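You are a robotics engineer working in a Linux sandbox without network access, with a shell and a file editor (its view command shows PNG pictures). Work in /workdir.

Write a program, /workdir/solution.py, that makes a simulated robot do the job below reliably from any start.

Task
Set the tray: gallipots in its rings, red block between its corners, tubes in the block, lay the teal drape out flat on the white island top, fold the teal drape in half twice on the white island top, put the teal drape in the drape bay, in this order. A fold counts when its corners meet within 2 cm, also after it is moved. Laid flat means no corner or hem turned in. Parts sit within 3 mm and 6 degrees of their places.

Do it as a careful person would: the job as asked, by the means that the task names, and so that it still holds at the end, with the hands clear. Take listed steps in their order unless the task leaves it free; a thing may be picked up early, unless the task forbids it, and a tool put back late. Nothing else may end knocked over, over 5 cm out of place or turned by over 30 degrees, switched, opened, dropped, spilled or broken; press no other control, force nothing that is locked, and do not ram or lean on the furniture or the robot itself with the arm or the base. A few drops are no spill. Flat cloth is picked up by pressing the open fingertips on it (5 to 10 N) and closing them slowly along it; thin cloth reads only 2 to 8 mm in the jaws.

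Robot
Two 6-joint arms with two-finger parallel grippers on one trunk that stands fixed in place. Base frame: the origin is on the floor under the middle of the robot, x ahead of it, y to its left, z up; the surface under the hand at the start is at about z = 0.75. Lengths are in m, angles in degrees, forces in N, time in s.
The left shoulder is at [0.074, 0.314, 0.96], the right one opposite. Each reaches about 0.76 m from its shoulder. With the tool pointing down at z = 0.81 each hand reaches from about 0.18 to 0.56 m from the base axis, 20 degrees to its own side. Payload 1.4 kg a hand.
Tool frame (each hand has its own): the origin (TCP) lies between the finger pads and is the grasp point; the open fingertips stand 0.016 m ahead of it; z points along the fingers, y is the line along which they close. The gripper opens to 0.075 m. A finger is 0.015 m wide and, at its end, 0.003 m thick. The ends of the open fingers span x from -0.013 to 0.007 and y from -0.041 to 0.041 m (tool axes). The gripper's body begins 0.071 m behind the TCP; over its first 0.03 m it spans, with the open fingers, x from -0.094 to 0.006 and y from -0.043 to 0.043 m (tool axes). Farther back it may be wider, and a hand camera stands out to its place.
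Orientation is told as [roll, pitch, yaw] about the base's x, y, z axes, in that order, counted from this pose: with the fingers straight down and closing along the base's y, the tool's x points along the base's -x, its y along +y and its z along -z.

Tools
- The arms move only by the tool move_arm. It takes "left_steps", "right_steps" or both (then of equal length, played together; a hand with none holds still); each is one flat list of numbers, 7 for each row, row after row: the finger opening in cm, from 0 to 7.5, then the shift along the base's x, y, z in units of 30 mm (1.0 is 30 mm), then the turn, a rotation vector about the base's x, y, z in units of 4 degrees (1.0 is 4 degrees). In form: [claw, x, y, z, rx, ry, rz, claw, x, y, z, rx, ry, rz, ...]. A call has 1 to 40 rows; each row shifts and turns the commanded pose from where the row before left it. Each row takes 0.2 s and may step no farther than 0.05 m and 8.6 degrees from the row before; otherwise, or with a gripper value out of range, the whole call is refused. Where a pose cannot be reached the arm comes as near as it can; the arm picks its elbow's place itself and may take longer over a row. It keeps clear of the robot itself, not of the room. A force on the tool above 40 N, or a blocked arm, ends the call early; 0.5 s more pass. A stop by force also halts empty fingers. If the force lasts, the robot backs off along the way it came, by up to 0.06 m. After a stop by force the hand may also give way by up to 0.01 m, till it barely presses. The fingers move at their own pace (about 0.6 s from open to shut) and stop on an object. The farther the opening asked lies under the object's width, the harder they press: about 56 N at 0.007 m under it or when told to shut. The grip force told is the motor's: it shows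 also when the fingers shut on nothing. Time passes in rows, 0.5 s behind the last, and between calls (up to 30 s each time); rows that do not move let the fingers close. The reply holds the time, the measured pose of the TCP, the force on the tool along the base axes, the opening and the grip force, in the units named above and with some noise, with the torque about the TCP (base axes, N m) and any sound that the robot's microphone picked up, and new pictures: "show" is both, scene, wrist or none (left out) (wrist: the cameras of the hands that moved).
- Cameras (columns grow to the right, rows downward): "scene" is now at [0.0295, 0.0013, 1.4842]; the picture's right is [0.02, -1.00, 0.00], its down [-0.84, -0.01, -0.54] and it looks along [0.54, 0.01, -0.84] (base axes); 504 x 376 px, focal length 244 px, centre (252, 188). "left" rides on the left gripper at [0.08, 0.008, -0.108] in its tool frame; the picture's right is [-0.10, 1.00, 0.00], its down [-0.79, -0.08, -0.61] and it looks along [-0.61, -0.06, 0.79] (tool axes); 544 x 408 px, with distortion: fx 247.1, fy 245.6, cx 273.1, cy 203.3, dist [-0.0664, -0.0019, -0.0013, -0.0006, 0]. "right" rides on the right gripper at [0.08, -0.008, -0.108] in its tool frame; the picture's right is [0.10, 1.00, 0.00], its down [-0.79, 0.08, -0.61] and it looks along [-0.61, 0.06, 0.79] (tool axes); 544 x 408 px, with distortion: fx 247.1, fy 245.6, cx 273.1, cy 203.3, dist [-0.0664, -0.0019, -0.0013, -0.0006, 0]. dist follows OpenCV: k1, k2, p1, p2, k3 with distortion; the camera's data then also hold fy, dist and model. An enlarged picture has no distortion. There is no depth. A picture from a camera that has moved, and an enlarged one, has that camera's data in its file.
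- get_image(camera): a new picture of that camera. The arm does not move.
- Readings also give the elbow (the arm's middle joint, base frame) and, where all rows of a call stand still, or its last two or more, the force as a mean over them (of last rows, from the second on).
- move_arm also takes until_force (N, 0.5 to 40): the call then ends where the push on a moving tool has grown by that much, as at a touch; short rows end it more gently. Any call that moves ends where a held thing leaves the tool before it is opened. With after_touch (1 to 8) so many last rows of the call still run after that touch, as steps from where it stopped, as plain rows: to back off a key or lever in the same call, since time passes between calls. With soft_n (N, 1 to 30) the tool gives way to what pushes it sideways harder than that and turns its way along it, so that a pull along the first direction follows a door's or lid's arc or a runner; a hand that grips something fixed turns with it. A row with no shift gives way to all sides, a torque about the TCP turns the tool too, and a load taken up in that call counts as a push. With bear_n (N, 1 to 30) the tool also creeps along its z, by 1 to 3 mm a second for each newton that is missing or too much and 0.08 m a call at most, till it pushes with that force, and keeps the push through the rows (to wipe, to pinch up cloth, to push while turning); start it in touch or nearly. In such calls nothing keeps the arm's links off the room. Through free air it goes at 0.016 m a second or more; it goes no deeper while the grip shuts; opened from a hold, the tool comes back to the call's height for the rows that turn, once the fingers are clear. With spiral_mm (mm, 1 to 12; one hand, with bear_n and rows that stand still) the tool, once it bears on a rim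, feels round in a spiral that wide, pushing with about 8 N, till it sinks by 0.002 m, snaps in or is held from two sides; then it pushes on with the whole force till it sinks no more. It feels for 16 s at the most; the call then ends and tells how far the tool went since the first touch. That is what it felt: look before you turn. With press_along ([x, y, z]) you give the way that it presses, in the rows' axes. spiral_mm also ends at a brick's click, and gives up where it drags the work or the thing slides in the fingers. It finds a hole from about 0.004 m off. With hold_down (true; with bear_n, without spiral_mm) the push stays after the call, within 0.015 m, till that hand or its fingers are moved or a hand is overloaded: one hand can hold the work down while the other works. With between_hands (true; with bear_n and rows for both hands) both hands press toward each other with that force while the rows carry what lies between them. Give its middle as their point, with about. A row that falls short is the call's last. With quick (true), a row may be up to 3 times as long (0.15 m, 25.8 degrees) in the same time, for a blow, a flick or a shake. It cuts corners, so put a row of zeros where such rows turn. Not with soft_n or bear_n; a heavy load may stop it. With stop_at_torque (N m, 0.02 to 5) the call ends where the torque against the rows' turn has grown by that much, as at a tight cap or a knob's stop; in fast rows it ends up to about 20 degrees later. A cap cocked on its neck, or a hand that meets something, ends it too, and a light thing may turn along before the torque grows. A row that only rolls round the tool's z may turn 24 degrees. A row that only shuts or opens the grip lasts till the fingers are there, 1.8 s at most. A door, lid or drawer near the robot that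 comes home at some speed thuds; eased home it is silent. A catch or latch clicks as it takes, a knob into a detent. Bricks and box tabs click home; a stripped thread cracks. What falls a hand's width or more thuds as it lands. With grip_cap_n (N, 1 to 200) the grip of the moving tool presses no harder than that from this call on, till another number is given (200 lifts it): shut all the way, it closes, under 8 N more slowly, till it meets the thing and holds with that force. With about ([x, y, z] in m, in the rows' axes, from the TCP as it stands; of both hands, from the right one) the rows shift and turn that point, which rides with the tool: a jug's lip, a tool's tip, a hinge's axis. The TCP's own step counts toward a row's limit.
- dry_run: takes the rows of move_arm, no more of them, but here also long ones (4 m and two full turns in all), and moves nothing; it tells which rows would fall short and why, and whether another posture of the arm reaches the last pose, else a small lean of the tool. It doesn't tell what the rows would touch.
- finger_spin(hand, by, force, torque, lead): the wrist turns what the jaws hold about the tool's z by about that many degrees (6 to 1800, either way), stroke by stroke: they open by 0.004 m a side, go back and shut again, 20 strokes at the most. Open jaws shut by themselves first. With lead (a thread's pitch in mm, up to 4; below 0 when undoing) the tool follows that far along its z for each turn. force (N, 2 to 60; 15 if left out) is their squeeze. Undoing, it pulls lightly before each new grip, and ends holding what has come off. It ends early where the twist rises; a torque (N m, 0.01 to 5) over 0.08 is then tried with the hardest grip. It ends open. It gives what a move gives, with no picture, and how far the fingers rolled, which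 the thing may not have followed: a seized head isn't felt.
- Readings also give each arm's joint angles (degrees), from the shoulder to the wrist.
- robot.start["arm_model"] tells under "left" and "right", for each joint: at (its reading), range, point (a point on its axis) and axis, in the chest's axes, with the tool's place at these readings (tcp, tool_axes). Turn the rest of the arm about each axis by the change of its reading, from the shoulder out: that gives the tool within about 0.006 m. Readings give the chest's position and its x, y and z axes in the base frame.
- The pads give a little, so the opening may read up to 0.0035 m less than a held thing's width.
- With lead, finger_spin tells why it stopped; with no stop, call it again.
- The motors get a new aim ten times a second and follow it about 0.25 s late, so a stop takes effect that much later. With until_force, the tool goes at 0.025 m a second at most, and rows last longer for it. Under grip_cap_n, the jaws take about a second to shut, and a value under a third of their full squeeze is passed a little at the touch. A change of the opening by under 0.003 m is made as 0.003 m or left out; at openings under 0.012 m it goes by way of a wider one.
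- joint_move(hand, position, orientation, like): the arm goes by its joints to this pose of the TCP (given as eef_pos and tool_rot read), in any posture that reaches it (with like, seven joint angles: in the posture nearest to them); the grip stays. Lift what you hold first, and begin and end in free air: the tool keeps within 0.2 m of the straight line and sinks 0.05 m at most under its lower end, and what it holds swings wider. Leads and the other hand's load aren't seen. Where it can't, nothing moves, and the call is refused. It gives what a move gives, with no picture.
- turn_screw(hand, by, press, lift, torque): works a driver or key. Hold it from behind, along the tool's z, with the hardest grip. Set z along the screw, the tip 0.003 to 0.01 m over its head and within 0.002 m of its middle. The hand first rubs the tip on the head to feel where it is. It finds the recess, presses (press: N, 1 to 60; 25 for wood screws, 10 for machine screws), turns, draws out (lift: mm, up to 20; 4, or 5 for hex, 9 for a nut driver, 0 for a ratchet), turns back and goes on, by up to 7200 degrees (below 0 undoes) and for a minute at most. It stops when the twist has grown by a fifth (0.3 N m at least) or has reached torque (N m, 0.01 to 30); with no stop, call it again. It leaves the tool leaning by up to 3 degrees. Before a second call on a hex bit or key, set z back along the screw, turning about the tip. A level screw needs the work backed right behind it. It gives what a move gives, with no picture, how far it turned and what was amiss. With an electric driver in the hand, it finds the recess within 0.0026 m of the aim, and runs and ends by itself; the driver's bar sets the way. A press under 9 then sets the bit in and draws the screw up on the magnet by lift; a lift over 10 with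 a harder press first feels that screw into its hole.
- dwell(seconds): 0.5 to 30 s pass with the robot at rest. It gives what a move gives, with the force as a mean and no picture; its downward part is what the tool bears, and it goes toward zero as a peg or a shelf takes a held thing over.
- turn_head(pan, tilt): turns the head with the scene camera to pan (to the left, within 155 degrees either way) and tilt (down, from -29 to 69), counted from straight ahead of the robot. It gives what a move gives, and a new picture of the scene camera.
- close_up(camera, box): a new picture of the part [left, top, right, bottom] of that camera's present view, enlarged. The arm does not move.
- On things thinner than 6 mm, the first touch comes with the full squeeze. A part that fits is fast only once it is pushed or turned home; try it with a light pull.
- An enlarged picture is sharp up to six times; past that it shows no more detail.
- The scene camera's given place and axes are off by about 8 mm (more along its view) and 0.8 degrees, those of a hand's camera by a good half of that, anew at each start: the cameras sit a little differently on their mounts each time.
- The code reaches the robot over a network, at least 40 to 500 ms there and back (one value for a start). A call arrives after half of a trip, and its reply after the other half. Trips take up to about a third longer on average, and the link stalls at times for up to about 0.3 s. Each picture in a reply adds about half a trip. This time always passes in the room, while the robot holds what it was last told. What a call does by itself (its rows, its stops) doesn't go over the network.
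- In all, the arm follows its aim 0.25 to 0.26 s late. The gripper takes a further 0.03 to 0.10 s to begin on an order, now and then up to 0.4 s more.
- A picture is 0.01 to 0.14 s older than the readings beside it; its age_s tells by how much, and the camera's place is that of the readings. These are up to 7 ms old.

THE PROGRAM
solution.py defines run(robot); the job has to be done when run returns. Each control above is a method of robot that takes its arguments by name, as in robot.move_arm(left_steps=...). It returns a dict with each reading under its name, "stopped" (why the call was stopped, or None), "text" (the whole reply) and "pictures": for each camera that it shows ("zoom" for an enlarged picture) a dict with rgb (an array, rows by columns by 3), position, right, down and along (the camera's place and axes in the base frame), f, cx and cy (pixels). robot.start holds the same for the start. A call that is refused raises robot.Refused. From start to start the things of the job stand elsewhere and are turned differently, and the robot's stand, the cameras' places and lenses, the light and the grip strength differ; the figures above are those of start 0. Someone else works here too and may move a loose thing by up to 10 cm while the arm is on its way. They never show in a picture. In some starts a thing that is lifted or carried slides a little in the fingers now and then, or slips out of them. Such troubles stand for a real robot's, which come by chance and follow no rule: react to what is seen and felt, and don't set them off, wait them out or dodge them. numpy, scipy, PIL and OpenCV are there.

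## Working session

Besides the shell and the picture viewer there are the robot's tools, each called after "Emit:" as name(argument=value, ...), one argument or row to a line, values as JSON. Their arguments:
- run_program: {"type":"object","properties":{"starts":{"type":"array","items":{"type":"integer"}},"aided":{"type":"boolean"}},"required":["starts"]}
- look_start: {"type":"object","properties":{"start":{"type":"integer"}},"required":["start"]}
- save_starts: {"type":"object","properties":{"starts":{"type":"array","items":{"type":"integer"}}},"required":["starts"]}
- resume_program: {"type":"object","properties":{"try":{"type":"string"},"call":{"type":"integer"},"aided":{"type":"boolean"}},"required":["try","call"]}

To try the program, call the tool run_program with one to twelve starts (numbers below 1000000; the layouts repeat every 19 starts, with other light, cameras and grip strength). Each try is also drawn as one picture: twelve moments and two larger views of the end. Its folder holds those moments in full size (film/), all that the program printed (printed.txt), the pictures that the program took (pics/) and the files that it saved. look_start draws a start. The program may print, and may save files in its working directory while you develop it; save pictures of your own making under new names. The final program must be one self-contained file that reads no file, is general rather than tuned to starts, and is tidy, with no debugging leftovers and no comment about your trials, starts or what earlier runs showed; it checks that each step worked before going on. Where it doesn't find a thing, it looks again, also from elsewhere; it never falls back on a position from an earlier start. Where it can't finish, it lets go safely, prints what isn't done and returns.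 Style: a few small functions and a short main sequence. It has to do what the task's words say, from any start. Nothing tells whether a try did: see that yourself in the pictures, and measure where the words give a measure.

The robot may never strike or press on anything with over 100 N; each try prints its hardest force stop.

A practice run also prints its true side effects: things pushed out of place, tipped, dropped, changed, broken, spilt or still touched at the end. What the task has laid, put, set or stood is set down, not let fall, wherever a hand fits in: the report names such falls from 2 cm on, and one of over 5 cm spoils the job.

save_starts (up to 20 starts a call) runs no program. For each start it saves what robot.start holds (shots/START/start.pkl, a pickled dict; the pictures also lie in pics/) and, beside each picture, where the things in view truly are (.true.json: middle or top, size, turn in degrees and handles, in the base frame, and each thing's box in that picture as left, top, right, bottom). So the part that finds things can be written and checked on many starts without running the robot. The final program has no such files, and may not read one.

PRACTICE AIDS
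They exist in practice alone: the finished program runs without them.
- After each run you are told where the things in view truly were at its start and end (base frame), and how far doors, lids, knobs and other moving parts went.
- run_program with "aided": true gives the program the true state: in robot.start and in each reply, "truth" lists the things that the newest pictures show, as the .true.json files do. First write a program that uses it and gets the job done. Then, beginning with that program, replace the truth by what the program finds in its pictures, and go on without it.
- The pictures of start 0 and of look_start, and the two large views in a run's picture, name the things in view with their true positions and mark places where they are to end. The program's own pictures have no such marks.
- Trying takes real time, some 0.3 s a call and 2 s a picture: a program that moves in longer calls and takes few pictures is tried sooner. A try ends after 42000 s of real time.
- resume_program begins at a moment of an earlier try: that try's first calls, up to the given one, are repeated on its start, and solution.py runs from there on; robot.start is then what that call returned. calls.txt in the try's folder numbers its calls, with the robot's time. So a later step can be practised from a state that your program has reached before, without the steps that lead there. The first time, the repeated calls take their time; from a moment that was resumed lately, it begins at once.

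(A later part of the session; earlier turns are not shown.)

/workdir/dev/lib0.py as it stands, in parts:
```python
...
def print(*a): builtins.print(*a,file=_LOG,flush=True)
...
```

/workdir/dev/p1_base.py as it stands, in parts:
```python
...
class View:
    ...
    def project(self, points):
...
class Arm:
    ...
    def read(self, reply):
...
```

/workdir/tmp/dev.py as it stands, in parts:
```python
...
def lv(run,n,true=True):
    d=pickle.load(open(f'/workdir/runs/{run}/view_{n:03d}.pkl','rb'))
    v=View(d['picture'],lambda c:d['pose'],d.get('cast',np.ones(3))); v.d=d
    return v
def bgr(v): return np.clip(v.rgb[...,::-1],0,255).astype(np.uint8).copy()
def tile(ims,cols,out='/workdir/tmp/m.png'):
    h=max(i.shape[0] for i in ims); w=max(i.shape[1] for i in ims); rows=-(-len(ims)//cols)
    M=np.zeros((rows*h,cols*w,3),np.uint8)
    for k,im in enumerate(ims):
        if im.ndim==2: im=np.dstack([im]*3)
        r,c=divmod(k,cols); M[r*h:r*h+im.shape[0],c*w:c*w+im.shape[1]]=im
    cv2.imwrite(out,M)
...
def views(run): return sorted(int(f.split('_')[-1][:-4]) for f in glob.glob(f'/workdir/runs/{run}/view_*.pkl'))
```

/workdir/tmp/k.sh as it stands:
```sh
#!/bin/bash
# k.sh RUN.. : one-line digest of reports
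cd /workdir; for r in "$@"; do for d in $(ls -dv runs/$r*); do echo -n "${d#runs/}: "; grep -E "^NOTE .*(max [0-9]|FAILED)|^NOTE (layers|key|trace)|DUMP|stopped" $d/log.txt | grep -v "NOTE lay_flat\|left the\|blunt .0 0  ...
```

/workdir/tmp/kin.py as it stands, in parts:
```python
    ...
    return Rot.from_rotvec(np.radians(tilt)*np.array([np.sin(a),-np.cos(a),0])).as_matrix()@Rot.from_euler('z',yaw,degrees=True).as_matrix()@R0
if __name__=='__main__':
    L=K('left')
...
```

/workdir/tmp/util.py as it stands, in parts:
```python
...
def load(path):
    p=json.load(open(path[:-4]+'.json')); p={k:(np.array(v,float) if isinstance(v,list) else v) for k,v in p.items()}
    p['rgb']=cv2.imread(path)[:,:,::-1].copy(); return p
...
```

```bash
cd /workdir && cat dev/p3_parts.py; cat tmp/ed.py; cat dev/e40.py; cat tmp/kk.sh
```

```text
# ---------------------------------------------------------------- seeing the parts

def circle(radius, z, count=36):
    angles = np.linspace(0, 2 * np.pi, count, endpoint=False)
    return np.c_[radius * np.cos(angles), radius * np.sin(angles), np.full(count, z)]


def darkness(view):
    return -np.log(np.max(colours(view), axis=0) + 30) / 2


def redness(view):
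    red, green, _ = colours(view)
    return (red - green) / (red + green + 20)


def pinkness(view):
    tint = redness(view)
    return 3.5 * cv2.GaussianBlur(np.maximum(tint, 0) * ~grown(tint > 0.33, max(2, round(0.0012 * view.lens[0, 0] / 0.17))), (0, 0), 0.8)


class Part:
    """A kind of part. Its frame is in the middle of its foot; `shape` spans what stands out in `tint`."""

    def __init__(self, name, size, shape, tint, grip_at, sunk, foot=TOP):
        self.name, self.size, self.shape, self.tint = name, np.array(size), np.vstack(shape), tint
        self.grip_at, self.sunk, self.foot = grip_at, sunk, foot

    def balls(self, pose):
        """Balls that cover the part."""
        spare = np.maximum(self.size - self.size[0], 0.008) / 2
        middles = [[0, y, self.size[2] / 2 + z] for y in spare[1] * np.linspace(-1, 1, 3)
                   for z in spare[2] * np.linspace(-1, 1, 4)]
        return np.c_[placed(pose, middles), np.full(len(middles), self.size[0] / 2)]


GALLIPOT = Part("gallipot", [0.042, 0.042, 0.03], circle(0.0199, 0.03), darkness, 0.027, MARK_HEIGHT)
BLOCK = Part("red block", [0.032, 0.06, 0.028],
             [[x, y, z] for x in (-0.0159, 0.0159) for y in (-0.0298, 0.0298) for z in (0, 0.028)], redness, 0.026, MARK_HEIGHT)
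TUBE = Part("tube", [0.018, 0.018, 0.08], [circle(0.0068, 0.019), circle(0.0068, 0.0385)], pinkness, 0.072, 0.023, FLOOR)
HOLE = Part("hole", [0.018, 0.018, 0], circle(0.009, 0), darkness, 0, 0)
HOLES = np.array([[0, -0.016, 0.005], [0, 0.016, 0.005]])


def hull_sides(pixels):
    """The corners of the convex hull of some pixels, with each side's run and outward normal."""
    corners = pixels[cv2.convexHull(pixels.astype(np.float32), returnPoints=False)[:, 0]]
    runs = np.roll(corners, -1, axis=0) - corners
    return corners, runs, unit(runs[:, ::-1] * [1, -1] + 1e-9)


def edges_round(view, tint, pixels, reach, skip):
    """The clearest edges, so many pixels in or out from a hull, that lie against something light.

    Sides between two corners that are marked in `skip` are left out.
    """
    corners, runs, normals = hull_sides(pixels)
    skip = np.isin(corners[:, 0], pixels[skip, 0])
    ends = np.r_[0, np.cumsum(np.linalg.norm(runs, axis=1) * ~(skip & np.roll(skip, -1)))]
    places = np.interp(np.linspace(0, ends[-1], 120, endpoint=False), ends, np.arange(len(ends)))
    side, steps = places.astype(int), np.arange(-reach - 2, reach + 2.1, 0.5)
    lines = (corners[side] + runs[side] * (places % 1)[:, None])[:, None] + normals[side][:, None] * steps[:, None]
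    profile = sample(tint, lines)
    fall = profile[:, :-6] - profile[:, 6:]
    best, top = fall.argmax(1), fall.max(1)
    weight = np.maximum(fall - 0.6 * top[:, None], 0) * (np.abs(np.arange(fall.shape[1]) - best[:, None]) < 5)
    edges = np.einsum("ij,ijk->ik", weight, lines[:, 3:-3]) / (weight.sum(1, keepdims=True) + 1e-9)
    beyond = sample(view.rgb[..., 0], (edges + 2 * normals[side])[None])[0]
    return edges[(top > 0.07) & (best % (fall.shape[1] - 1) > 0) & (beyond > 50) & view.shows(edges)]


def fit_part(views, part, pose, doubts, footless=False):
    """The part's pose near a guess that is doubtful by so much along and about its axes; or None."""
    shape, doubts, change = part.shape, np.array(doubts), np.zeros(6)
    skip = footless & (shape[:, 2] < shape[:, 2].max())
    tints = {view: part.tint(view) for view in views}
    pixel = {view: np.linalg.norm(placed(pose, shape.mean(0)) - view.origin) / view.lens[0, 0] for view in views}

    def moved(change):
        return pose @ frame(UP * part.grip_at + change[:3], turn(change[3:])) @ frame(-UP * part.grip_at)

    def misses(view, change):
        corners, _, normals = hull_sides(view.project(placed(moved(change), shape)))
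        return (edges[view] @ normals.T - (corners * normals).sum(1)).max(1) * pixel[view]

    def costs(change):
        return np.concatenate([scale * np.arctan(misses(view, change) / scale) / (pixel[view] + 0.0005)
                               for view in views] + [change / doubts])
    for reach in (0.008, 0.004, 0.002, 0.0012):
        edges = {view: edges_round(view, tints[view], view.project(placed(moved(change), shape)), reach / pixel[view], skip)
                 for view in views}
        if min(map(len, edges.values())) < 30:
            return None
        scale = max(reach / 3, *pixel.values())
        change = least_squares(costs, change, x_scale=doubts, max_nfev=15).x
    spare = [np.sum(np.abs(misses(view, change)) < max(0.0004, pixel[view])) - 40 - 15000 * pixel[view] for view in views]
    log(quality(spare))
    return moved(change) if min(spare) > 0 else None


def rim_guesses(view, low, high):
    """Where round things that are dark inside show, between two corners of a level patch."""
    grid = grid_of(*map(np.arange, low[:2], high[:2], [0.0015] * 2), TOP + GALLIPOT.size[2])
    dark, votes = view.sample(darkness(view), grid), 0
    for way in circle(1 / 0.0015, 0, 24)[:, :2]:
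        inner, outer = (np.roll(dark, -np.round(way * radius).astype(int), (0, 1)) for radius in (0.016, 0.025))
        votes = votes + np.clip((inner - outer) / 0.15, -0.5, 1) / 24
    votes = cv2.GaussianBlur(votes, (0, 0), 1.5)
    peaks = (votes >= cv2.dilate(votes, np.ones((15, 15)))) & (votes > 0.5) & view.shows(view.project(grid))
    return [frame(level(point, TOP)) for point in grid[peaks]]


def patch_guesses(view, part):
    """Where patches of the part's tint and of about its size show."""
    for blob in blobs(part.tint(view) > 0.25, 12):
        points = view.on_level(pixels_of(blob), part.foot + part.shape[:, 2].mean())
        middle, sides, angle = cv2.minAreaRect(flat_points(points))
        if 0.5 < min(sides) / np.ptp(part.shape[:, 0]) < 2.5:
            yaw = wrapped(angle + 90 * (sides[0] > sides[1]), 180) if part is BLOCK else 0
            yield frame(level(middle, part.foot), turn(UP * np.radians(yaw)))


def find_parts(view, part, low, high, height_doubt=0.0003, known=()):
    """The poses of all parts of a kind that stand between two corners of a level patch."""
    guesses = rim_guesses(view, low - 0.03, high + 0.03) if part is GALLIPOT else patch_guesses(view, part)
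    doubts = [0.01, 0.01, height_doubt, 1e-3, 1e-3, 0.3 if part is BLOCK else 1e-3]
    poses = (fit_part([view], part, guess, doubts) for guess in (*known, *guesses)
             if np.all((low[:2] < guess[:2, 3]) & (guess[:2, 3] < high[:2])))
    return [pose for pose in poses if pose is not None]


def around(point, radius):
    return point + radius * np.vstack([np.eye(3), -np.eye(3)])


def apart(a, b):
    return np.linalg.norm((a - b)[..., :2], axis=-1)


def nearest(poses, point):
    return min(poses, key=lambda pose: apart(pose[:3, 3], point), default=None)


def upright(point, yaw):
    return frame(point, turn(UP * np.radians(yaw)))


def survey_parts(rig, tray):
    """The poses of the parts on and beside the tray, kind by kind, as the head sees them."""
    low, high = tray[:3, 3] - [0.13, 0.15, 0], tray[:3, 3] + [0.48, 0.3, 0]
    view = rig.zoom([low, high, level([low[0], high[1]], TOP + 0.06), level([high[0], low[1]], TOP)])
    return {part: find_parts(view, part, low, high) for part in (GALLIPOT, BLOCK, TUBE)}


def sight_hole(view, tray, hole):
    """The tray's frame, shifted across the line of sight so that this hole lies where it shows."""
    for part, place, doubt in ((BLOCK, CORNERS, 0.004), (HOLE, hole + UP * TUBE.sunk, 0.0007)):
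        seen = fit_part([view], part, tray @ frame(place), [doubt] * 3 + [0.001, 0.001, 0.02], True)
        if seen is not None:
            sight = unit(seen[:3, 3] - view.origin)
            tray = shifted(tray, np.cross(sight, np.cross(seen[:3, 3] - placed(tray, place), sight)))
    return tray


# ---------------------------------------------------------------- setting the parts

PLACES = [(GALLIPOT, RINGS[1]), (GALLIPOT, RINGS[0]), (BLOCK, CORNERS), (TUBE, CORNERS + HOLES[0]), (TUBE, CORNERS + HOLES[1])]
FINGER = [[-0.002, 0.012], [-0.008, 0], [0.003, 0], [-0.02, -0.02], [-0.006, -0.02], [0.008, -0.02],
          [-0.038, -0.045], [-0.02, -0.045], [0, -0.045], [0.018, -0.045]]


def rim_balls(tray):
    rim = np.vstack([np.linspace(a, b, 24) for a, b in zip(TRAY_RIM, np.roll(TRAY_RIM, 1, axis=0))])
    return np.c_[placed(tray, rim) - UP * 0.006, np.full(len(rim), 0.01)]


def finger_balls(hand, opening):
    points = [[x, side * (opening / 2 + 0.001), z] for x, z in FINGER for side in (-1, 1)]
    return np.c_[placed(hand, points), np.full(len(points), 0.005)]


def backed(hand, distance):
    return shifted(hand, unit(UP - hand[:3, 2]) * distance)


def easiest(arm, options):
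    """The first of some lists of poses that the arm takes at ease, else the least awkward one."""
    best = (np.inf, None)
    for poses in options:
        strain = max(arm.strain(pose) for pose in poses)
        if strain == 0:
            return poses
        best = min(best, (strain, poses), key=lambda found: found[0])
    if best[1] is None:
        raise Failed(f"a place is out of the {arm.side} arm's reach")
    return best[1]


def choose_part(rig, tray, step):
    """Where the part for this step stands; all else on the table becomes an obstacle."""
    part, place = PLACES[step]
    for _ in head_views(rig):
        found = survey_parts(rig, tray)
        log('NOTE survey', [len(x) for x in found.values()])
        done = [kind.balls(tray @ frame(spot)) for kind, spot in PLACES[:step]]
        loose = [pose for pose in found[part]
                 if all(kind is not part or apart(pose[:3, 3], placed(tray, spot)) > 0.02 for kind, spot in PLACES[:step])]
        chosen = nearest(loose, placed(tray, place))
        if chosen is not None:
            others = [kind.balls(pose) for kind in found for pose in found[kind] if apart(pose[:3, 3], chosen[:3, 3]) > 0.02]
            rig.left.obstacles = np.vstack([rim_balls(tray), *done, *others])
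            return chosen
    raise Failed(f"no {part.name} was found standing free")


def choose_grasp(arm, part, pose):
    """The handiest pose of the hand round a part that leaves the fingers room."""
    point = placed(pose, UP * part.grip_at)
    yaws = arm.bearing(point) + np.array([0, -25, 25, -50, 50, -75, 75])
    if part is BLOCK:
        yaws = [wrapped(heading(pose[:3, 0]), 180)]
    hands = (hand_pose(point, yaw, lean) for yaw in yaws for lean in range(0, 51, 5))
    return easiest(arm, ([hand, shifted(hand, UP * 0.04), backed(hand, 0.09)] for hand in hands
                         if ball_gap(finger_balls(hand, arm.opening), arm.obstacles) > -0.005 * (part is BLOCK)))[0]


def check_held(arm, part):
    if abs(arm.width - part.size[1]) > 0.005:
        raise Slipped(f"the {part.name} is not in the fingers")


def take(rig, arm, part, pose):
    """Closes in on a part, looking at it again and again, and lifts it; returns its pose in the hand."""
    arm.opening = min(OPEN, part.size[1] + 0.02)
    hand = choose_grasp(arm, part, pose)
    rig.travel({arm: backed(hand, 0.09)})
    for back in (0.035, 0, None):
        view = rig.zoom(around(placed(pose, part.shape.mean(0)), 0.05), arm)
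        doubt = 0.03 if back else 0.012
        seen = nearest(find_parts(view, part, pose[:3, 3] - doubt, pose[:3, 3] + doubt, 0.01, [pose] * (not back)), pose[:3, 3])
        log('NOTE see', part.name, view.n, QUALITY, None if seen is None else (seen[:3, 3] * 1000).round(1))
        if seen is None:
            raise Slipped(f"the {part.name} is not where it was seen")
        twist = wrapped(heading(seen[:3, 1]) - heading(hand[:3, 1]), 180) if part is BLOCK else 0
        hand = frame(placed(seen, UP * part.grip_at), turn(UP * np.radians(twist)) @ hand[:3, :3])
        pose = upright(seen[:3, 3], heading(hand[:3, 1]) - 90)
        if back is not None:
            if rig.move({arm: [backed(hand, back)]}, speed=0.06):
                raise Slipped(f"the hand met something on its way to the {part.name}")
            rig.settle({arm: backed(hand, back)}, 0.002, 2)
    held = np.linalg.inv(arm.pose) @ pose
    held[1, 3] = 0
    rig.grip([arm], 0, grip_cap_n=20)
    log('NOTE width', arm.width, 'lean', np.degrees(np.arccos(-hand[2, 2])).round(), 'J3', np.degrees(arm.angles[2]).round())
    check_held(arm, part)
    rig.move({arm: [shifted(hand, UP * (0.042 if part is TUBE else 0.03))]}, speed=0.05)
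    check_held(arm, part)
    return held


def bring(rig, arm, part, held, tray, place):
    """Carries the part over its place, no higher than need be; returns how it is to be turned on the tray."""
    spins = {GALLIPOT: (0, -25, -50, -90), BLOCK: (0, 180), TUBE: (-50, -70, -90)}[part]
    hand = np.linalg.inv(held)
    end, = easiest(arm, ([tray @ upright(place, spin) @ hand] for spin in spins))
    start = arm.pose
    for height in TOP + np.array([0.03, 0.05, 0.07, 0.1]):
        way = np.linspace(level((start @ held)[:3, 3], height), level(placed(tray, place), height), 40)
        below = apart(way[:, None], arm.obstacles[:, :3]).min(0) < part.size[1] / 2 + arm.obstacles[:, 3] + 0.008
        if np.max(arm.obstacles[below, 2:].sum(1), initial=0) < height - 0.004:
            break
    over = shifted(end, UP * max(height - (end @ held)[2, 3], part.sunk + (0.03 if part is TUBE else 0.02)))
    rig.move({arm: [backed(start, max(0, height - (start @ held)[2, 3])), over]}, speed=0.12)
    check_held(arm, part)
    return heading((np.linalg.inv(tray) @ end @ held)[:3, 0])


def watch(rig, part, pose, tray, goal, doubts, footless):
    """The poses of a part, or None, and of the tray, as the left hand sees them; both hands look at a tube."""
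    points, views = np.vstack([around(placed(at, UP * 0.02), 0.055) for at in (pose, tray @ goal)]), []
    for arm in rig.arms if part is TUBE else [rig.left]:
        view = rig.zoom(points, arm)
        if part is TUBE:
            seen = sight_hole(view, tray, goal[:3, 3])
        else:
            whole = rig.look(arm)
            marks = sight_marks(whole, tray, 0.01)
            seen = whole.pose @ np.linalg.inv(marks[0]) if marks else tray
        log('NOTE place', view.n, (gap(tray @ goal, seen @ goal) * 1000).round(1)[:3])
        tray = seen if arm is rig.left else tray
        view.pose = tray @ np.linalg.inv(seen) @ view.pose
        views.append(view)
    seen = fit_part(views, part, pose, doubts, footless)
    if seen is None and part is TUBE:
        seen = fit_part(views[1:], part, pose, doubts, footless)
    log('NOTE part', QUALITY, None if seen is None else (gap(pose, seen) * ([1000] * 3 + [57.3] * 3)).round(1))
    log(check(part, tray, pose if seen is None else seen))
    return seen, tray


def levers_of(arm, point):
    """How a point that rides with the hand moves as base, shoulder and elbow turn."""
    joints, axes, _ = arm.chain(arm.angles + arm.offsets)
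    return np.cross(axes, point - joints)[:3].T


def line_up(rig, arm, foot, mouth, play):
    """Sets base and elbow so that the shoulder alone takes a point in the hand to a mouth just below it.

    Slow joints go in jerks, so this is done by trial; returns the number of trials.
    """
    way = np.sign(arm.way[:3])
    for count in range(80):
        point = placed(arm.pose, foot)
        levers, above = levers_of(arm, point), point[2] - mouth[2]
        short = np.linalg.solve(levers, mouth - point)
        aside = np.linalg.norm(levers - np.outer(levers[:, 1], levers[2] / levers[2, 1]), axis=0)
        step = np.clip(short * 0.7, -0.006, 0.006) * (np.abs(short) * aside > play)
        step[1] = (np.sign(0.011 - above) + np.sign(0.002 - above)) * 0.0006 / levers[2, 1]
        log('creep', (1000 * (point - mouth)).round(1), (short * aside * 1000).round(1), np.degrees(arm.aim - arm.angles).round(2))
        if not (step.any() or way.any()) or arm.width < 0.005:
            break
        rig.play({arm: [arm.aim + np.r_[step + (np.sign(step) - way) * FRICTION[:3] / 2, 0, 0, 0]]})
        way, arm.way = np.sign(step), np.zeros(6)
    log('NOTE creep', count, (1000 * (point - mouth)).round(1))
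    return count


def sink(rig, arm, foot, ends):
    """Takes a point in the hand through these places with the wrist at rest; returns how far it fell short."""
    point, aim, aims = placed(arm.pose, foot), arm.aim, []
    levers = levers_of(arm, point)
    for run in np.diff([point, *ends], axis=0):
        count = 1 + int(np.linalg.norm(run) / 0.004)
        step = np.r_[np.linalg.solve(levers, run) / count, 0, 0, 0]
        way = np.sign(step) * (np.abs(step) > 0.002)
        aim, arm.way = aim + (way - arm.way) * FRICTION / 2, way
        aims += [aim + step * (index + 1) for index in range(count)]
        aim = aims[-1]
    rig.play({arm: aims})
    log('NOTE sink', (1000 * (placed(arm.pose, foot) - ends[-1])).round(1))
    return (placed(arm.pose, foot) - ends[-1])[2]


def put(rig, arm, part, held, tray, goal):
    """Lowers the held part into its place, looking at both on the way; begins anew if it catches on the rim."""
    for _ in range(8):
        for looks in range(6):
            seen, tray = watch(rig, part, arm.pose @ held, tray, goal, [0.004, 0.002, 0.004, 0.02, 0.05, 0.02], part is TUBE)
            held = held if seen is None else np.linalg.inv(arm.pose) @ seen
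            mouth, foot = placed(tray @ goal, UP * part.sunk), held[:3, 3]
            arc = levers_of(arm, mouth)[:, 1] / levers_of(arm, mouth)[2, 1]
            if not looks:
                over = upright(mouth + arc * 0.013, heading((tray @ goal)[:3, 0]))
                rig.move({arm: [over @ np.linalg.inv(held)]}, speed=0.05)
            trials = line_up(rig, arm, foot, mouth, 0.0004 + 0.0001 * looks if part is TUBE and looks else 0.001)
            check_held(arm, part)
            if looks and (not trials or part is not TUBE):
                break
        point, depth = placed(arm.pose, foot), min(part.sunk, 0.008)
        if sink(rig, arm, foot, [point - arc * (point[2] - mouth[2] + 0.0015), mouth - UP * depth]) < depth / 2:
            sink(rig, arm, foot, [mouth - UP * (part.sunk - 0.001)])
            return tray
        rig.move({arm: [shifted(arm.pose, UP * 0.022)]}, speed=0.05, learn=False)
    raise Failed(f"the {part.name} does not go into its place")


def sits(rig, arm, part, tray, goal):
    """Lets go of the part, and tells whether it stands in its place; one that leans on the rim is nudged in."""
    hand, top = arm.pose, frame(UP * min(part.size[2], 0.04))
    shift, tilt = (0.004, 0.2) if part is TUBE else (0.0019, 0.065)
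    for _ in range(4):
        rig.grip([arm], min(OPEN, part.size[1] + 0.012))
        rig.move({arm: [shifted(hand, UP * 0.035)]}, speed=0.05, learn=False)
        pose, tray = watch(rig, part, tray @ goal, tray, goal, [0.004, 0.004, 0.0002, 0.1, 0.1, 0.1], True)
        off = np.ones(6) if pose is None else gap(tray @ goal @ top, pose @ top)
        log('NOTE sits', (off * ([1000] * 3 + [57.3] * 3)).round(1))
        if np.linalg.norm(off[:2]) < shift and np.linalg.norm(off[3:]) < tilt:
            return True
        if part is TUBE or np.linalg.norm(off[:2]) > 0.008:
            break
        log('NOTE key nudge')
        rig.move({arm: [hand]}, speed=0.05, learn=False)
        rig.grip([arm], 0)
        rig.move({arm: [shifted(arm.pose, unit(level(off, 0)) * 0.004)]}, speed=0.02, learn=False)
    return False


def withdraw(rig, arm):
    """Opens the fingers and takes the hand up and back to its resting place."""
    if arm.opening == 0:
        rig.grip([arm], min(OPEN, arm.width + 0.014))
    rig.move({arm: [backed(arm.pose, max(0, TOP + 0.125 - arm.point[2]))]}, speed=0.12)
    rig.travel({arm: rest_pose(arm)})


def set_part(rig, tray, step):
    part, place = PLACES[step]
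    arm = rig.left
    for _ in range(6):
        try:
            pose = choose_part(rig, tray, step)
            if part is TUBE:
                rig.travel({rig.right: hand_pose(placed(tray, place) + UP * 0.16 - toward(50) * 0.19, 50, 17)})
            held = take(rig, arm, part, pose)
            goal = upright(place, bring(rig, arm, part, held, tray, place))
            seated = sits(rig, arm, part, put(rig, arm, part, held, tray, goal), goal)
        except Slipped:
            log('NOTE key SLIPPED', sys.exc_info()[1])
            seated = False
        for hand in rig.arms if part is TUBE else [arm]:
            withdraw(rig, hand)
        if seated:
            return
    raise Failed(f"a {part.name} would not sit in its place")


def set_tray(rig, tray):
    for step in range(len(PLACES)):
        set_part(rig, tray, step)
        log(stage(rig, tray, f'part{step}'))
    for arm in rig.arms:
        arm.obstacles = np.vstack([rim_balls(tray), *(part.balls(tray @ frame(place)) for part, place in PLACES)]) + [0, 0, 0, 0.003]
    rig.grip([rig.left], OPEN, grip_cap_n=200)
import re
def load(n):
    global s,path
    import glob; path=glob.glob(f'/workdir/dev/{n}*.py')[0]; s=open(path).read()
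def save(): open(path,'w').write(s)
def rep(a,b):
    global s
    assert s.count(a)==1,(s.count(a),a)
    s=s.replace(a,b); save()
def cut(name,new=''):
    global s
    m=re.search(rf'^def {name}\(.*?(?=^[^\s]|\Z)',s[:],re.S|re.M); s=s[:m.start()]+(new.strip('\n')+'\n\n\n' if new else '')+s[m.end():]; save()
JOB[0]=('x',set_tubes); P['play']=0.04
@guarded
def run(robot):
    if layout(robot)%2: P.update(height=0.024,lead=0.005,lean=18)
    log('NOTE key V',len(P)); main(robot)
#!/bin/bash
/workdir/tmp/k.sh "$@" | sed -E 's/trace [rl] \([0-9 ]*\) \[[-0-9 ]*\];//g; s/obstacle [lr] [-0-9. ]*;//g; s/hang [^;]*;//g; s/;[tg] \[[^;]*//g; s/trace in ([^;]*) \([0-9 ]*\)/\1/g; s/traced //g; s/ lean [0-9]*//g; s/gather l/G/g; s/0\.00//g; s/_start/_/'
```

```bash
cd /workdir && cat dev/p4_drape_sight.py; grep -n "^[A-Z_, ]* = " dev/p2_calib.py; grep -n "^def " dev/p2_calib.py; cat dev/dbg.py
```

```text
# ---------------------------------------------------------------- seeing the drape

CLOTH = TOP + 0.002                # height of the drape's hems
DRAPE = np.array([0.412, 0.353])    # its length and width


def teal_mask(view):
    """The drape's pixels, with those that its sheen makes pale."""
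    red, green, blue = colours(view)
    hue, strength = (blue < 1.12 * green) & (blue > red), (green - red - 4) / (green + red + 1)
    _, labels = cv2.connectedComponents((hue & (strength > 0.075)).astype(np.uint8))
    sure = np.bincount(labels[hue & (strength > 0.22)], minlength=labels.max() + 1)
    return (sure > np.maximum(20, 0.02 * np.bincount(labels.ravel())))[labels] & (labels > 0)


def teal_outline(view, z=CLOTH):
    """Points along the drape's outline, where it shows against something light."""
    mask = teal_mask(view)
    if mask.sum() < 100:
        return np.zeros((0, 3))
    pixels = outline(view, mask, view.rgb[..., 0])
    lightest = cv2.dilate(colours(view)[0], np.ones((17, 17)))[tuple(np.round(pixels).astype(int).T[::-1])]
    return view.on_level(pixels[lightest > 1.3 * np.median(view.rgb[..., 0][mask]) + 15], z)


def flat_points(points):
    return np.asarray(points, np.float32)[:, :2].copy()


def picture_drape(rig):
    """An enlarged picture of the drape from the head, and the drape's outline in it."""
    for view in head_views(rig):
        patches = [view.on_level(pixels_of(blob), CLOTH) for blob in blobs(teal_mask(view), 300)]
        patch = next((patch for patch in patches if np.linalg.norm(patch.mean(0)[:2]) < 0.85), None)
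        if patch is not None and view.shows(view.project(patch)).all():
            hull = cv2.convexHull(flat_points(patch))
            close = rig.zoom(np.vstack([patch + [0.03, 0.03, 0], patch - [0.03, 0.03, 0]]))
            points = teal_outline(close)
            points = points[[cv2.pointPolygonTest(hull, point, True) > -0.015 for point in flat_points(points)]]
            if len(points) > 100:
                return close, points
    raise Failed("the drape was not found")


def survey_drape(rig):
    return picture_drape(rig)[1]


def near_hem(points):
    """The left and right ends of the widest side that faces the robot and is about straight."""
    hull = cv2.approxPolyDP(cv2.convexHull(flat_points(points)), 0.005, True)[:, 0]
    hull = np.c_[hull, np.full(len(hull), CLOTH)]
    sides = [(a, b) for a in hull for b in hull
             if a[1] > b[1] and ((a - hull) @ np.cross(unit(a - b), UP)).max() < 0.022]
    return max(sides, key=lambda side: side[0][1] - side[1][1])


def four_corners(points):
    """The corners of an outline: near left, near right, far right and far left."""
    yaw = wrapped(cv2.minAreaRect(flat_points(points))[2], 90)
    return np.array([points[(points @ toward(yaw + angle)).argmax()] for angle in (135, 225, 315, 45)])


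def side_lengths(corners):
    return np.linalg.norm(corners - np.roll(corners, -1, axis=0), axis=1)


def sight_corner(points, guess, along, inward, doubt):
    """The corner of an outline, near the guess, from which its sides run these two ways; or None."""
    near = points[np.linalg.norm((points - guess)[:, :2], axis=1) < doubt + 0.015]
    if not len(near):
        return None
    tip = corner = near[(near @ (along + inward)).argmin()]
    for way, across in ((along, inward), (inward, along)):
        run, aside = (points - tip) @ way, (points - tip) @ across
        aside = aside[(np.abs(run - 0.02) < 0.011) & (np.abs(aside + 0.4 * run) < run)]
        if len(aside) < 3:
            return None
        corner = corner + across * np.median(aside)
    return corner if apart(corner, guess) < doubt else None


def sight_hem(points, guess, inward):
    """The point of an outline that lies straight in or out from the guess; or None."""
    depth, aside = (points - guess) @ inward, (points - guess) @ np.cross(UP, inward)
    depth = depth[(np.abs(aside) < 0.025) & (np.abs(depth) < 0.03)]
    return guess + inward * np.median(depth) if len(depth) >= 6 else None


def has_size(points, sides, play):
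    """Whether an outline is a rectangle with these sides, ahead and across, so that nothing is turned in or out."""
    corners = four_corners(points)
    polygon = flat_points(corners)
    astray = np.percentile([abs(cv2.pointPolygonTest(polygon, point, True)) for point in flat_points(points)], 99)
    log('NOTE size', ((side_lengths(corners) - np.tile(sides[::-1], 2)) * 1000).round(), round(astray * 1000))
    return max(*np.abs(side_lengths(corners) - np.tile(sides[::-1], 2)), astray) < play


def blunt_corners(points):
    """Tells for each corner whether its tip is turned in."""
    corners = four_corners(points)
    return [np.ptp(points[(points - corner) @ way < 0.006] @ np.cross(UP, way)) > 0.0185
            for corner, way in zip(corners, unit(corners.mean(0) - corners))]


def turned_hem(view, corners):
    """Points where the upper half of the folded drape has an edge well short of the far side."""
    back = unit([1, 1, -1, -1] @ corners)
    grid = np.linspace(corners[3], corners[2], 300)[12:-12] + np.arange(0.025, 0.095, 0.001)[:, None, None] * back
    shade = cv2.blur(np.log(view.sample(colours(view)[1], grid) + 10), (7, 1))
    edges = np.abs(shade[3:] - shade[:-3]) > 0.1
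    return grid[3:][edges & (edges.any(0).sum() > 20)]
58:RINGS = np.array([[0, 0.0894, 0], [0, 0.0194, 0]])
59:CORNERS = np.array([0, -0.0738, 0])
60:MARK_HEIGHT = 0.006
61:BAY = np.array([0.186, 0, 0])
62:TRAY_RIM = np.array([[-0.057, 0.13, 0.016], [-0.057, -0.13, 0.016], [0.313, -0.13, 0.016], [0.313, 0.13, 0.016]])
167:FINGERTIPS = np.array([[0.003, 0.0392, 0.0155], [0.003, -0.0392, 0.0155]])
168:ARM_DOUBT = np.r_[np.radians([0.6, 0.6, 0.8, 3, 3, 3]), [0.005] * 3, np.radians([0.45] * 3)]
169:HEAD_DOUBT = np.r_[0.006, 0.006, 0.012, np.radians([0.8] * 3)]
170:SIGHT_DOUBT = np.r_[[0.001] * 3, np.radians([0.2] * 3)]
4:def colours(view, blur=0.7):
8:def grown(mask, pixels):
12:def blobs(mask, least=10):
19:def pixels_of(mask):
23:def outline(view, mask, shade):
42:def box_distance(x, y, half_x, half_y):
47:def robust_fit(misses, start, sizes, scales):
65:def marks_distance(points):
76:def marks_misses(camera, rays):
82:def blue_mask(view):
91:def tray_frame(place):
95:def grid_of(xs, ys, z):
99:def search_tray(view):
116:def sight_marks(view, tray, doubt=0.06, hidden=None):
152:def sight_fingertips(view, arm):
173:def calibrate(rig, place, sightings, fingertips):
197:def rest_pose(arm):
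202:def viewing_pose(point, yaw, lean, distance):
209:def head_views(rig):
216:def get_bearings(rig):

# ---- development only
import builtins, pickle, time, sys
np.set_printoptions(precision=4,suppress=True,linewidth=200)
_LOG=open("log.txt","w")
def log(*a):
    if a[0] is not None: builtins.print(*a,file=_LOG,flush=True)
QUALITY=[]
def quality(spare): QUALITY[:] = np.round(spare).astype(int).tolist()
TRUTH={}
_call=Rig.call
_N=[0]
_T=[time.process_time()]
def call(self,tool,**kw):
    cpu=time.process_time()-_T[0]
    r=_call(self,tool,**kw); _N[0]+=1; _T[0]=time.process_time()
    if r.get('truth'):
        names={t['name'] for t in r['truth']}
        for n in names: TRUTH[n]=[t for t in r['truth'] if t['name']==n]
    s=f"#{_N[0]} {tool} t={r.get('time')}"+(f" cpu={cpu:.1f}" if cpu>1 else '')
    for a in self.arms:
        if a.side+'_steps' in kw:
            e=''
            if hasattr(a,'goal'): e='err '+str(((a.forward(a.angles)[0]-a.forward(a.goal)[0])[:3,3]*1000).round(1))+str(np.degrees(a.angles-a.goal).round(1))
            s+=f" | {a.side[0]} n={len(kw[a.side+'_steps'])//7} at {a.point} {e} F{a.force} w={a.width} g={r[a.side+'_grasp_force']}"
    s+=' '+str({k:v for k,v in kw.items() if not k.endswith('_steps')} or '')
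    extra=[l for l in r['text'].split('\n') if not l.startswith(('time','left_','right_','chest','head','left joints','right joints')) and 'times; it has' not in l]
    log(s,*extra)
    return r
Rig.call=call
_view=Rig.view
VIEWS=[]
def view(self,picture,arm=None):
    v=_view(self,picture,arm); v.n=_N[0]
    pickle.dump(dict(n=_N[0],picture={k:x for k,x in picture.items()},pose=v.pose,side=arm and arm.side,tool=arm.pose if arm else None,width=arm.width if arm else None,arms=[a.pose for a in self.arms],state=[{k:x for k,x in a.__dict__.items()} for a in self.arms],head=self.head_errors,cast=self.casts[arm.side if arm else 'scene'],truth=dict(TRUTH)),open(f'view_{_N[0]:03d}.pkl','wb'))
    return v
Rig.view=view
def dump(rig,name,**extra):
    pickle.dump(dict(arms=[{k:v for k,v in a.__dict__.items()} for a in rig.arms],head=rig.head_errors,casts=rig.casts,eyes=[(rig.eyes[a][0].pose,rig.eyes[a][0].lens,rig.eyes[a][0].dist,rig.eyes[a][0].size,rig.eyes[a][1]) for a in rig.arms],n=_N[0],**extra),open(name+'.pkl','wb'))
    log('DUMP',name,'at call',_N[0])
def drape_truth(rig):
    t=TRUTH.get('teal drape')
    if t: log('DRAPE',{k:v for k,v in t[0].items() if k not in('name','corners')}); return np.array(t[0]['own_corners'])

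def restore(robot):
    import base64
    sts=[pickle.loads(base64.b64decode(x)) for x in STATE]
    st=min(sts,key=lambda st:sum(np.abs(np.radians(robot.start[d['side']+'_joint angles'])[JOINTS]-d['angles']).sum() for d in st['arms'])+abs(st['time']-robot.start['time'])*(0.01 if st['time'] else 0))
    rig=Rig.__new__(Rig); rig.robot=robot; rig.arms=[]
    for d in st['arms']:
        a=Arm.__new__(Arm); a.obstacles=np.zeros((0,4)); a.__dict__.update(d); rig.arms.append(a)
    rig.left,rig.right=rig.arms; rig.head_errors=st['head']; _N[0]=st['n']
    rig.casts=st.get('casts') or {c:np.ones(3) for c in('scene','left','right')}
    rig.eyes={}
    for a,e in zip(rig.arms,st.get('eyes',[None,None])):
        if e is None: rig.eyes[a]=(rig.look(a),a.pose); continue
        v=View.__new__(View); v.pose,v.lens,v.dist,v.size=e[:4]; rig.eyes[a]=(v,e[4])
    rig.look()
    return rig,st
def corners(rig=None):
    if not TRUTH: return np.zeros((4,3))
    if rig: rig.look()
    t=TRUTH['teal drape'][0]; c=np.array(t['own_corners'])
    log('DRAPE',(c[:,:3]*1000).round().astype(int).tolist(),{k:v for k,v in t.items() if k not in('name','corners','own_corners','box','centre','size')})
    return c
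def snap(rig,pts=None):
    c=corners(rig) if pts is None else pts
    m=np.array(TRUTH['teal drape'][0]['centre']); pts=np.vstack([c,m])
    return rig.zoom(np.vstack([pts+[0.06,0.06,0],pts-[0.06,0.06,0]]))

_clear=Rig.clearance
def clearance(self,aims):
    c=_clear(self,aims)
    if c<0.03: log('NOTE key clearance',round(c,3))
    for a,L in aims.items():
        ob=min(ball_gap(a.hull(q+a.offsets),a.obstacles[a.obstacles[:,2]>TOP+0.015]) for q in L)
        if ob<0.004: log('NOTE key obstacle',a.side[0],round(ob,3),_N[0]+1)
    return c
Rig.clearance=clearance
```

```bash
cd /workdir && cat tmp/dev.py; cat dev/e42.py; grep -h "key dropped" runs/096_*/log.txt | cut -c1-200; ls runs | grep 096; cat tmp/g.py
```

```text
import sys,glob,pickle,numpy as np,cv2
np.set_printoptions(precision=4,suppress=True,linewidth=200)
src=''.join(open(f).read() for f in sorted(glob.glob('/workdir/dev/p[0-9]_*.py')))
exec(compile(src,'sol','exec'),globals())
def lv(run,n,true=True):
    d=pickle.load(open(f'/workdir/runs/{run}/view_{n:03d}.pkl','rb'))
    v=View(d['picture'],lambda c:d['pose'],d.get('cast',np.ones(3))); v.d=d
    return v
def bgr(v): return np.clip(v.rgb[...,::-1],0,255).astype(np.uint8).copy()
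def tile(ims,cols,out='/workdir/tmp/m.png'):
    h=max(i.shape[0] for i in ims); w=max(i.shape[1] for i in ims); rows=-(-len(ims)//cols)
    M=np.zeros((rows*h,cols*w,3),np.uint8)
    for k,im in enumerate(ims):
        if im.ndim==2: im=np.dstack([im]*3)
        r,c=divmod(k,cols); M[r*h:r*h+im.shape[0],c*w:c*w+im.shape[1]]=im
    cv2.imwrite(out,M)
def dots(im,px,col=(0,0,255),sc=1,r=0):
    for p in np.reshape(px,(-1,2)):
        q=(p+0.5)*sc-0.5
        if r: cv2.circle(im,(int(round(q[0])),int(round(q[1]))),r,col,1)
        elif 0<=round(q[1])<im.shape[0] and 0<=round(q[0])<im.shape[1]: im[int(round(q[1])),int(round(q[0]))]=col
    return im

def mkarm(d):
    d=dict(obstacles=np.zeros((0,4)))|d
    a=Arm.__new__(Arm); a.__dict__.update(d); return a
def arm_of(v): return mkarm(v.d['state'][0 if v.d['side']=='left' else 1])
def views(run): return sorted(int(f.split('_')[-1][:-4]) for f in glob.glob(f'/workdir/runs/{run}/view_*.pkl'))
P['play']=0.04
def record(rig,tray,part,near):
    arm=rig.left
    for _ in head_views(rig): break
    f=survey_parts(rig,tray); n=_N[0]
    T=TRUTH[NAMES[part]]; t=max(T,key=lambda t:min(np.linalg.norm(np.array(t['centre'])-c) for c in near))
    off=tray[:3,3]-level(np.array(TRUTH['transfer tray'][0]['centre'])+[-0.1277,-0.0012,0],FLOOR); c=np.array(t['centre'])+off
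    log('NOTE key dropped',part.name,mm(c-tray[:3,3]),'tilt',t['tilt'],'yaw',t['yaw'],'survey',n,[mm(p[:2,3]-tray[:2,3]) for p in f[part]])
    dump(rig,f'drop{n}',tray=tray,c=c,t=t)
    if c[2]<0.7: return
    rig.zoom(placed(tray,[[-0.07,0.15,0],[0.1,-0.15,0]])); rig.zoom(around(c,0.03))
    arm.opening=0.07
    for dy,lean,back in ((0,0,0.09),(-50,0,0.06),(0,30,0.07)):
        try:
            h=easiest(arm,([backed(hand_pose(c+UP*0.012,arm.bearing(c)+dy,lean+l),back)] for l in range(0,30,5)))[0]
            rig.travel({arm:h}); rig.zoom(around(c,0.05),arm)
        except Failed: pass
    withdraw(rig,arm)
def drops(rig,tray):
    rng=np.random.default_rng(int(abs(tray[0,3])*1e6)); arm=rig.left
    f=survey_parts(rig,tray); off=tray[:3,3]-level(np.array(TRUTH['transfer tray'][0]['centre'])+[-0.1277,-0.0012,0],FLOOR)
    pots=[nearest(f[GALLIPOT],np.array(t['centre'])+off) for t in TRUTH['steel gallipot']]
    for k,pose in enumerate(pots):
        part=GALLIPOT; near=[np.array(t['centre']) for t in TRUTH[NAMES[part]]]
        arm.obstacles=np.vstack([rim_balls(tray),*(kind.balls(p) for kind in f for p in f[kind] if apart(p[:3,3],pose[:3,3])>0.02 and not(k and kind is GALLIPOT))])
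        try: held=take(rig,arm,part,pose)
        except Slipped: failed(); withdraw(rig,arm); continue
        a=arm.pose; way=level(placed(tray,PLACES[k][1])-arm.point,0)
        if k==1 and rng.random()<0.7:
            p=level(pose[:3,3]+[0,-0.13*(rng.random()<0.4),0],TOP+0.08); arm.obstacles=NO_BALLS
            try:
                h=easiest(arm,([hand_pose(p,arm.bearing(p)+y,72)] for y in rng.permutation([-80,-60,-30,0,30,60])))[0]
                rig.move({arm:[shifted(a,UP*0.05),shifted(h,UP*0.03),h]},speed=0.1)
            except Failed: failed()
            rig.grip([arm],0.05)
        else:
            n=int(np.linalg.norm(way)/0.024)+1; j=rng.integers(n//3,n+1)
            rig.play({arm:arm.aims([shifted(a,way*(i+1)/n) for i in range(min(n,j+1))],np.zeros(3))},{arm:[0 if i<j-1 else 0.05 for i in range(n)]})
        withdraw(rig,arm); record(rig,tray,part,near)
    set_tubes(rig,tray); rig.grip([rig.left], OPEN, grip_cap_n=200)
JOB[0]=('x',drops)
NOTE key dropped gallipot [36, 33, 21] tilt 88 yaw -161.0 survey 47 [[-14, 197]]
NOTE key dropped gallipot [102, 91, 15] tilt 0 yaw -147.0 survey 45 [[-70, 234], [104, 93], [165, 175]]
NOTE key dropped gallipot [-2, 39, 21] tilt 0 yaw -159.0 survey 35 [[87, 201]]
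NOTE key dropped gallipot [97, 70, 21] tilt 88 yaw -46.0 survey 59 []
NOTE key dropped gallipot [-13, 72, 21] tilt 0 yaw -99.0 survey 37 [[5, 173]]
NOTE key dropped gallipot [17, 213, 11] tilt 0 yaw -30.0 survey 61 [[17, 214]]
NOTE key dropped gallipot [20, 185, 11] tilt 0 yaw -78.0 survey 36 [[20, 185], [62, 204]]
NOTE key dropped gallipot [37, 97, 21] tilt 86 yaw -160.0 survey 60 [[20, 185], [38, 95]]
NOTE key dropped gallipot [-35, 109, 21] tilt 82 yaw 180.0 survey 35 [[73, 171]]
NOTE key dropped gallipot [135, 155, 16] tilt 88 yaw -47.0 survey 59 []
NOTE key dropped gallipot [0, 41, 21] tilt 0 yaw 162.0 survey 35 [[51, 183]]
NOTE key dropped gallipot [242, 107, 20] tilt 88 yaw -152.0 survey 59 []
NOTE key dropped gallipot [4, 88, 22] tilt 75 yaw -120.0 survey 35 [[5, 88], [78, 177]]
NOTE key dropped gallipot [107, 155, 11] tilt 0 yaw -25.0 survey 59 [[105, 157]]
NOTE key dropped gallipot [-9, 55, 21] tilt 0 yaw -61.0 survey 36 [[-3, 59], [74, 206]]
NOTE key dropped gallipot [102, 63, 21] tilt 88 yaw -53.0 survey 60 []
NOTE key dropped gallipot [-2, 86, 19] tilt 15 yaw -99.0 survey 36 [[36, 218]]
NOTE key dropped gallipot [-1, 170, 11] tilt 0 yaw 75.0 survey 59 [[-3, 171]]
096_start20
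096_start21
096_start23
096_start26
096_start28
096_start29
096_start30
096_start33
096_start35
096_start36
import sys,glob,re
parts=sys.argv[2] if len(sys.argv)>2 else '01'
for d in sorted(glob.glob(f'/workdir/runs/{sys.argv[1]}*'),key=lambda s:int(s.split('start')[1])):
    T=re.split(r'DUMP part\d',open(d+'/log.txt').read())
    for k in map(int,parts):
        if k>=len(T): continue
        o=[]
        for l in T[k].split('\n'):
            m=re.match(r'NOTE +(true-est|sink|sits|width|key SLIPPED)(.*)',l)
            if m: o.append(dict(zip(('true-est','sink','sits','width','key SLIPPED'),('e','S','OK','w','!')))[m[1]]+re.sub(r' +',' ',m[2].replace('[ ','[').replace(' tilt ','t').strip())[:34 if m[1]!='key SLIPPED' else 0])
        print(d.split('start')[1],k,' '.join(o[:int(sys.argv[3]) if len(sys.argv)>3 else 8]))
```

```bash
cd /workdir && cat > tmp/a1.py <<'EOF'
exec(open('/workdir/tmp/dev.py').read())
ims=[]
for r,n in (('096_start23',35),('096_start26',37),('096_start30',35),('096_start36',36),('096_start20',47),('096_start29',59)):
    v=lv(r,n); ims.append(bgr(v)); print(v.size, v.lens[0,0])
tile(ims,3)
EOF
python3 tmp/a1.py
```

```text
[504 376] 590.7
[504 376] 574.8
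[504 376] 542.8
[504 376] 553.9
[504 376] 546.8
[504 376] 570.1
```

View /workdir/tmp/m.png

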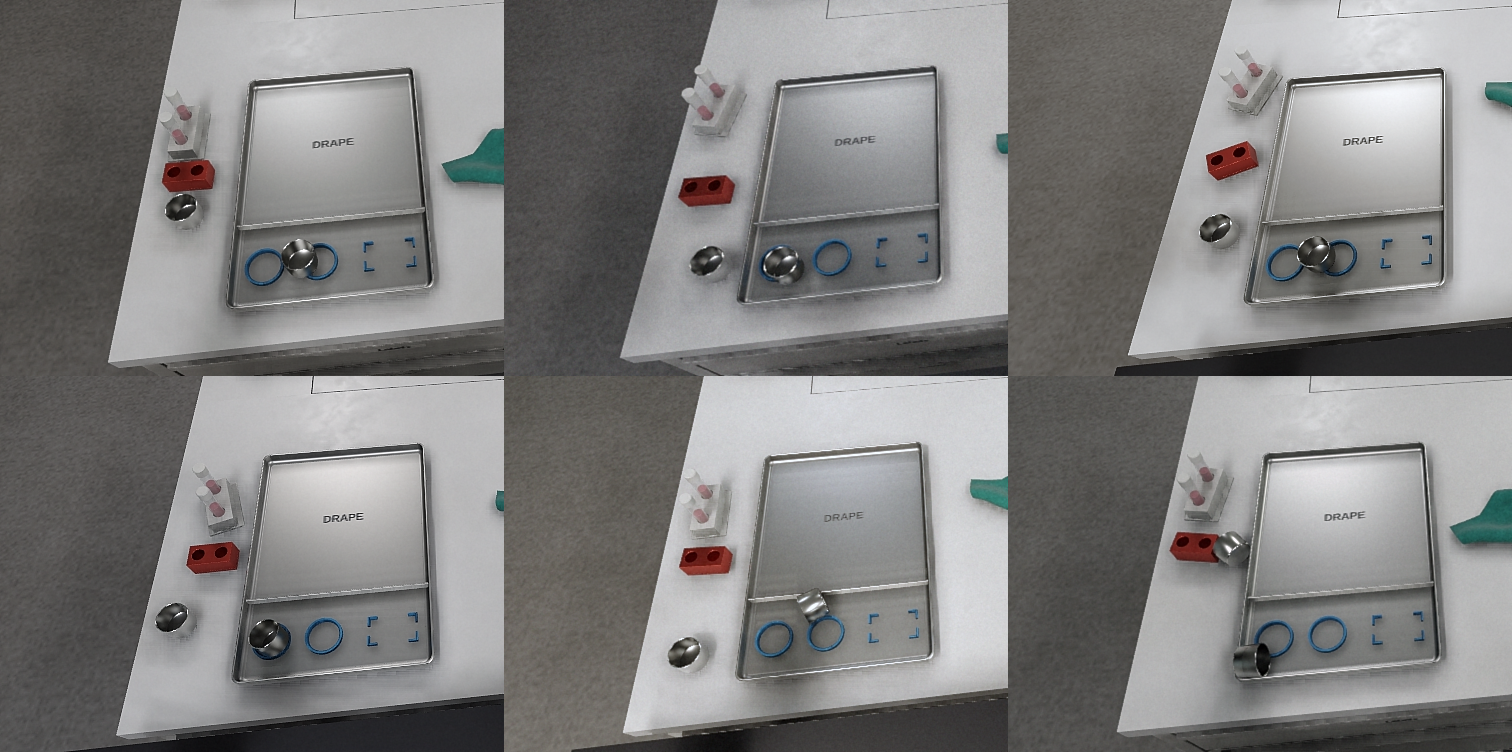

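```bash
cd /workdir && cat > tmp/a2.py <<'EOF'
exec(open('/workdir/tmp/dev.py').read())
import re
D=[]
for f in sorted(glob.glob('/workdir/runs/096_*/drop*.pkl')):
    st=pickle.load(open(f,'rb')); r=f.split('/')[-2]; n=st['n']
    vs=[lv(r,k) for k in views(r) if n<=k<n+10]
    D.append((r,n,st,vs[0],vs[1:3],[v for v in vs if v.d['side']=='left'][:3]))
def crop(v,c,rad,size=170):
    p=v.project(c); s=rad*v.lens[0,0]/np.linalg.norm(c-v.origin)
    M=np.array([[size/2/s,0,size/2-p[0]*size/2/s],[0,size/2/s,size/2-p[1]*size/2/s]])
    return cv2.warpAffine(bgr(v),M,(size,size)),M
if __name__=='__main__' and 'NOSHOW' not in globals():
    ims=[]
    for r,n,st,h,z,w in D:
        for v in [z[1],w[0],w[2]]:
            im,_=crop(v,st['c'],0.042); cv2.putText(im,f"{r[-2:]}:{n} {st['t']['tilt']}",(2,12),0,0.4,(0,0,255)); ims.append(im)
    tile(ims,9)
EOF
python3 tmp/a2.py
```

```text
Traceback (most recent call last):
  File "/workdir/tmp/a2.py", line 15, in <module>
    for v in [z[1],w[0],w[2]]:
                        ~^^^
IndexError: list index out of range
```

View /workdir/tmp/m.png

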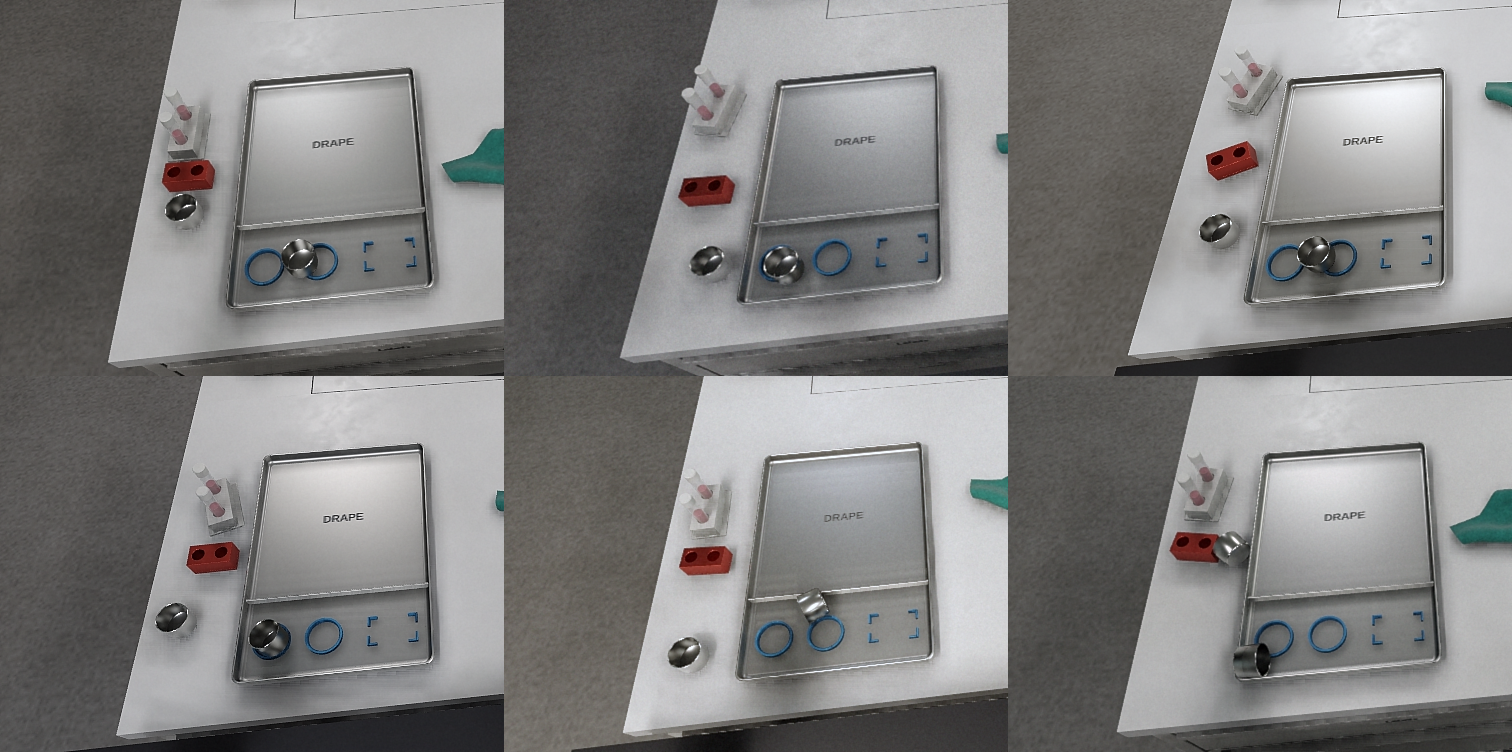

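```bash
cd /workdir && sed -i 's/\[z\[1\],w\[0\],w\[2\]\]/[z[1],w[0],w[-1]]/' tmp/a2.py && python3 tmp/a2.py
```

```text
Traceback (most recent call last):
  File "/workdir/tmp/a2.py", line 16, in <module>
    im,_=crop(v,st['c'],0.042); cv2.putText(im,f"{r[-2:]}:{n} {st['t']['tilt']}",(2,12),0,0.4,(0,0,255)); ims.append(im)
                ~~^^^^^
KeyError: 'c'
```

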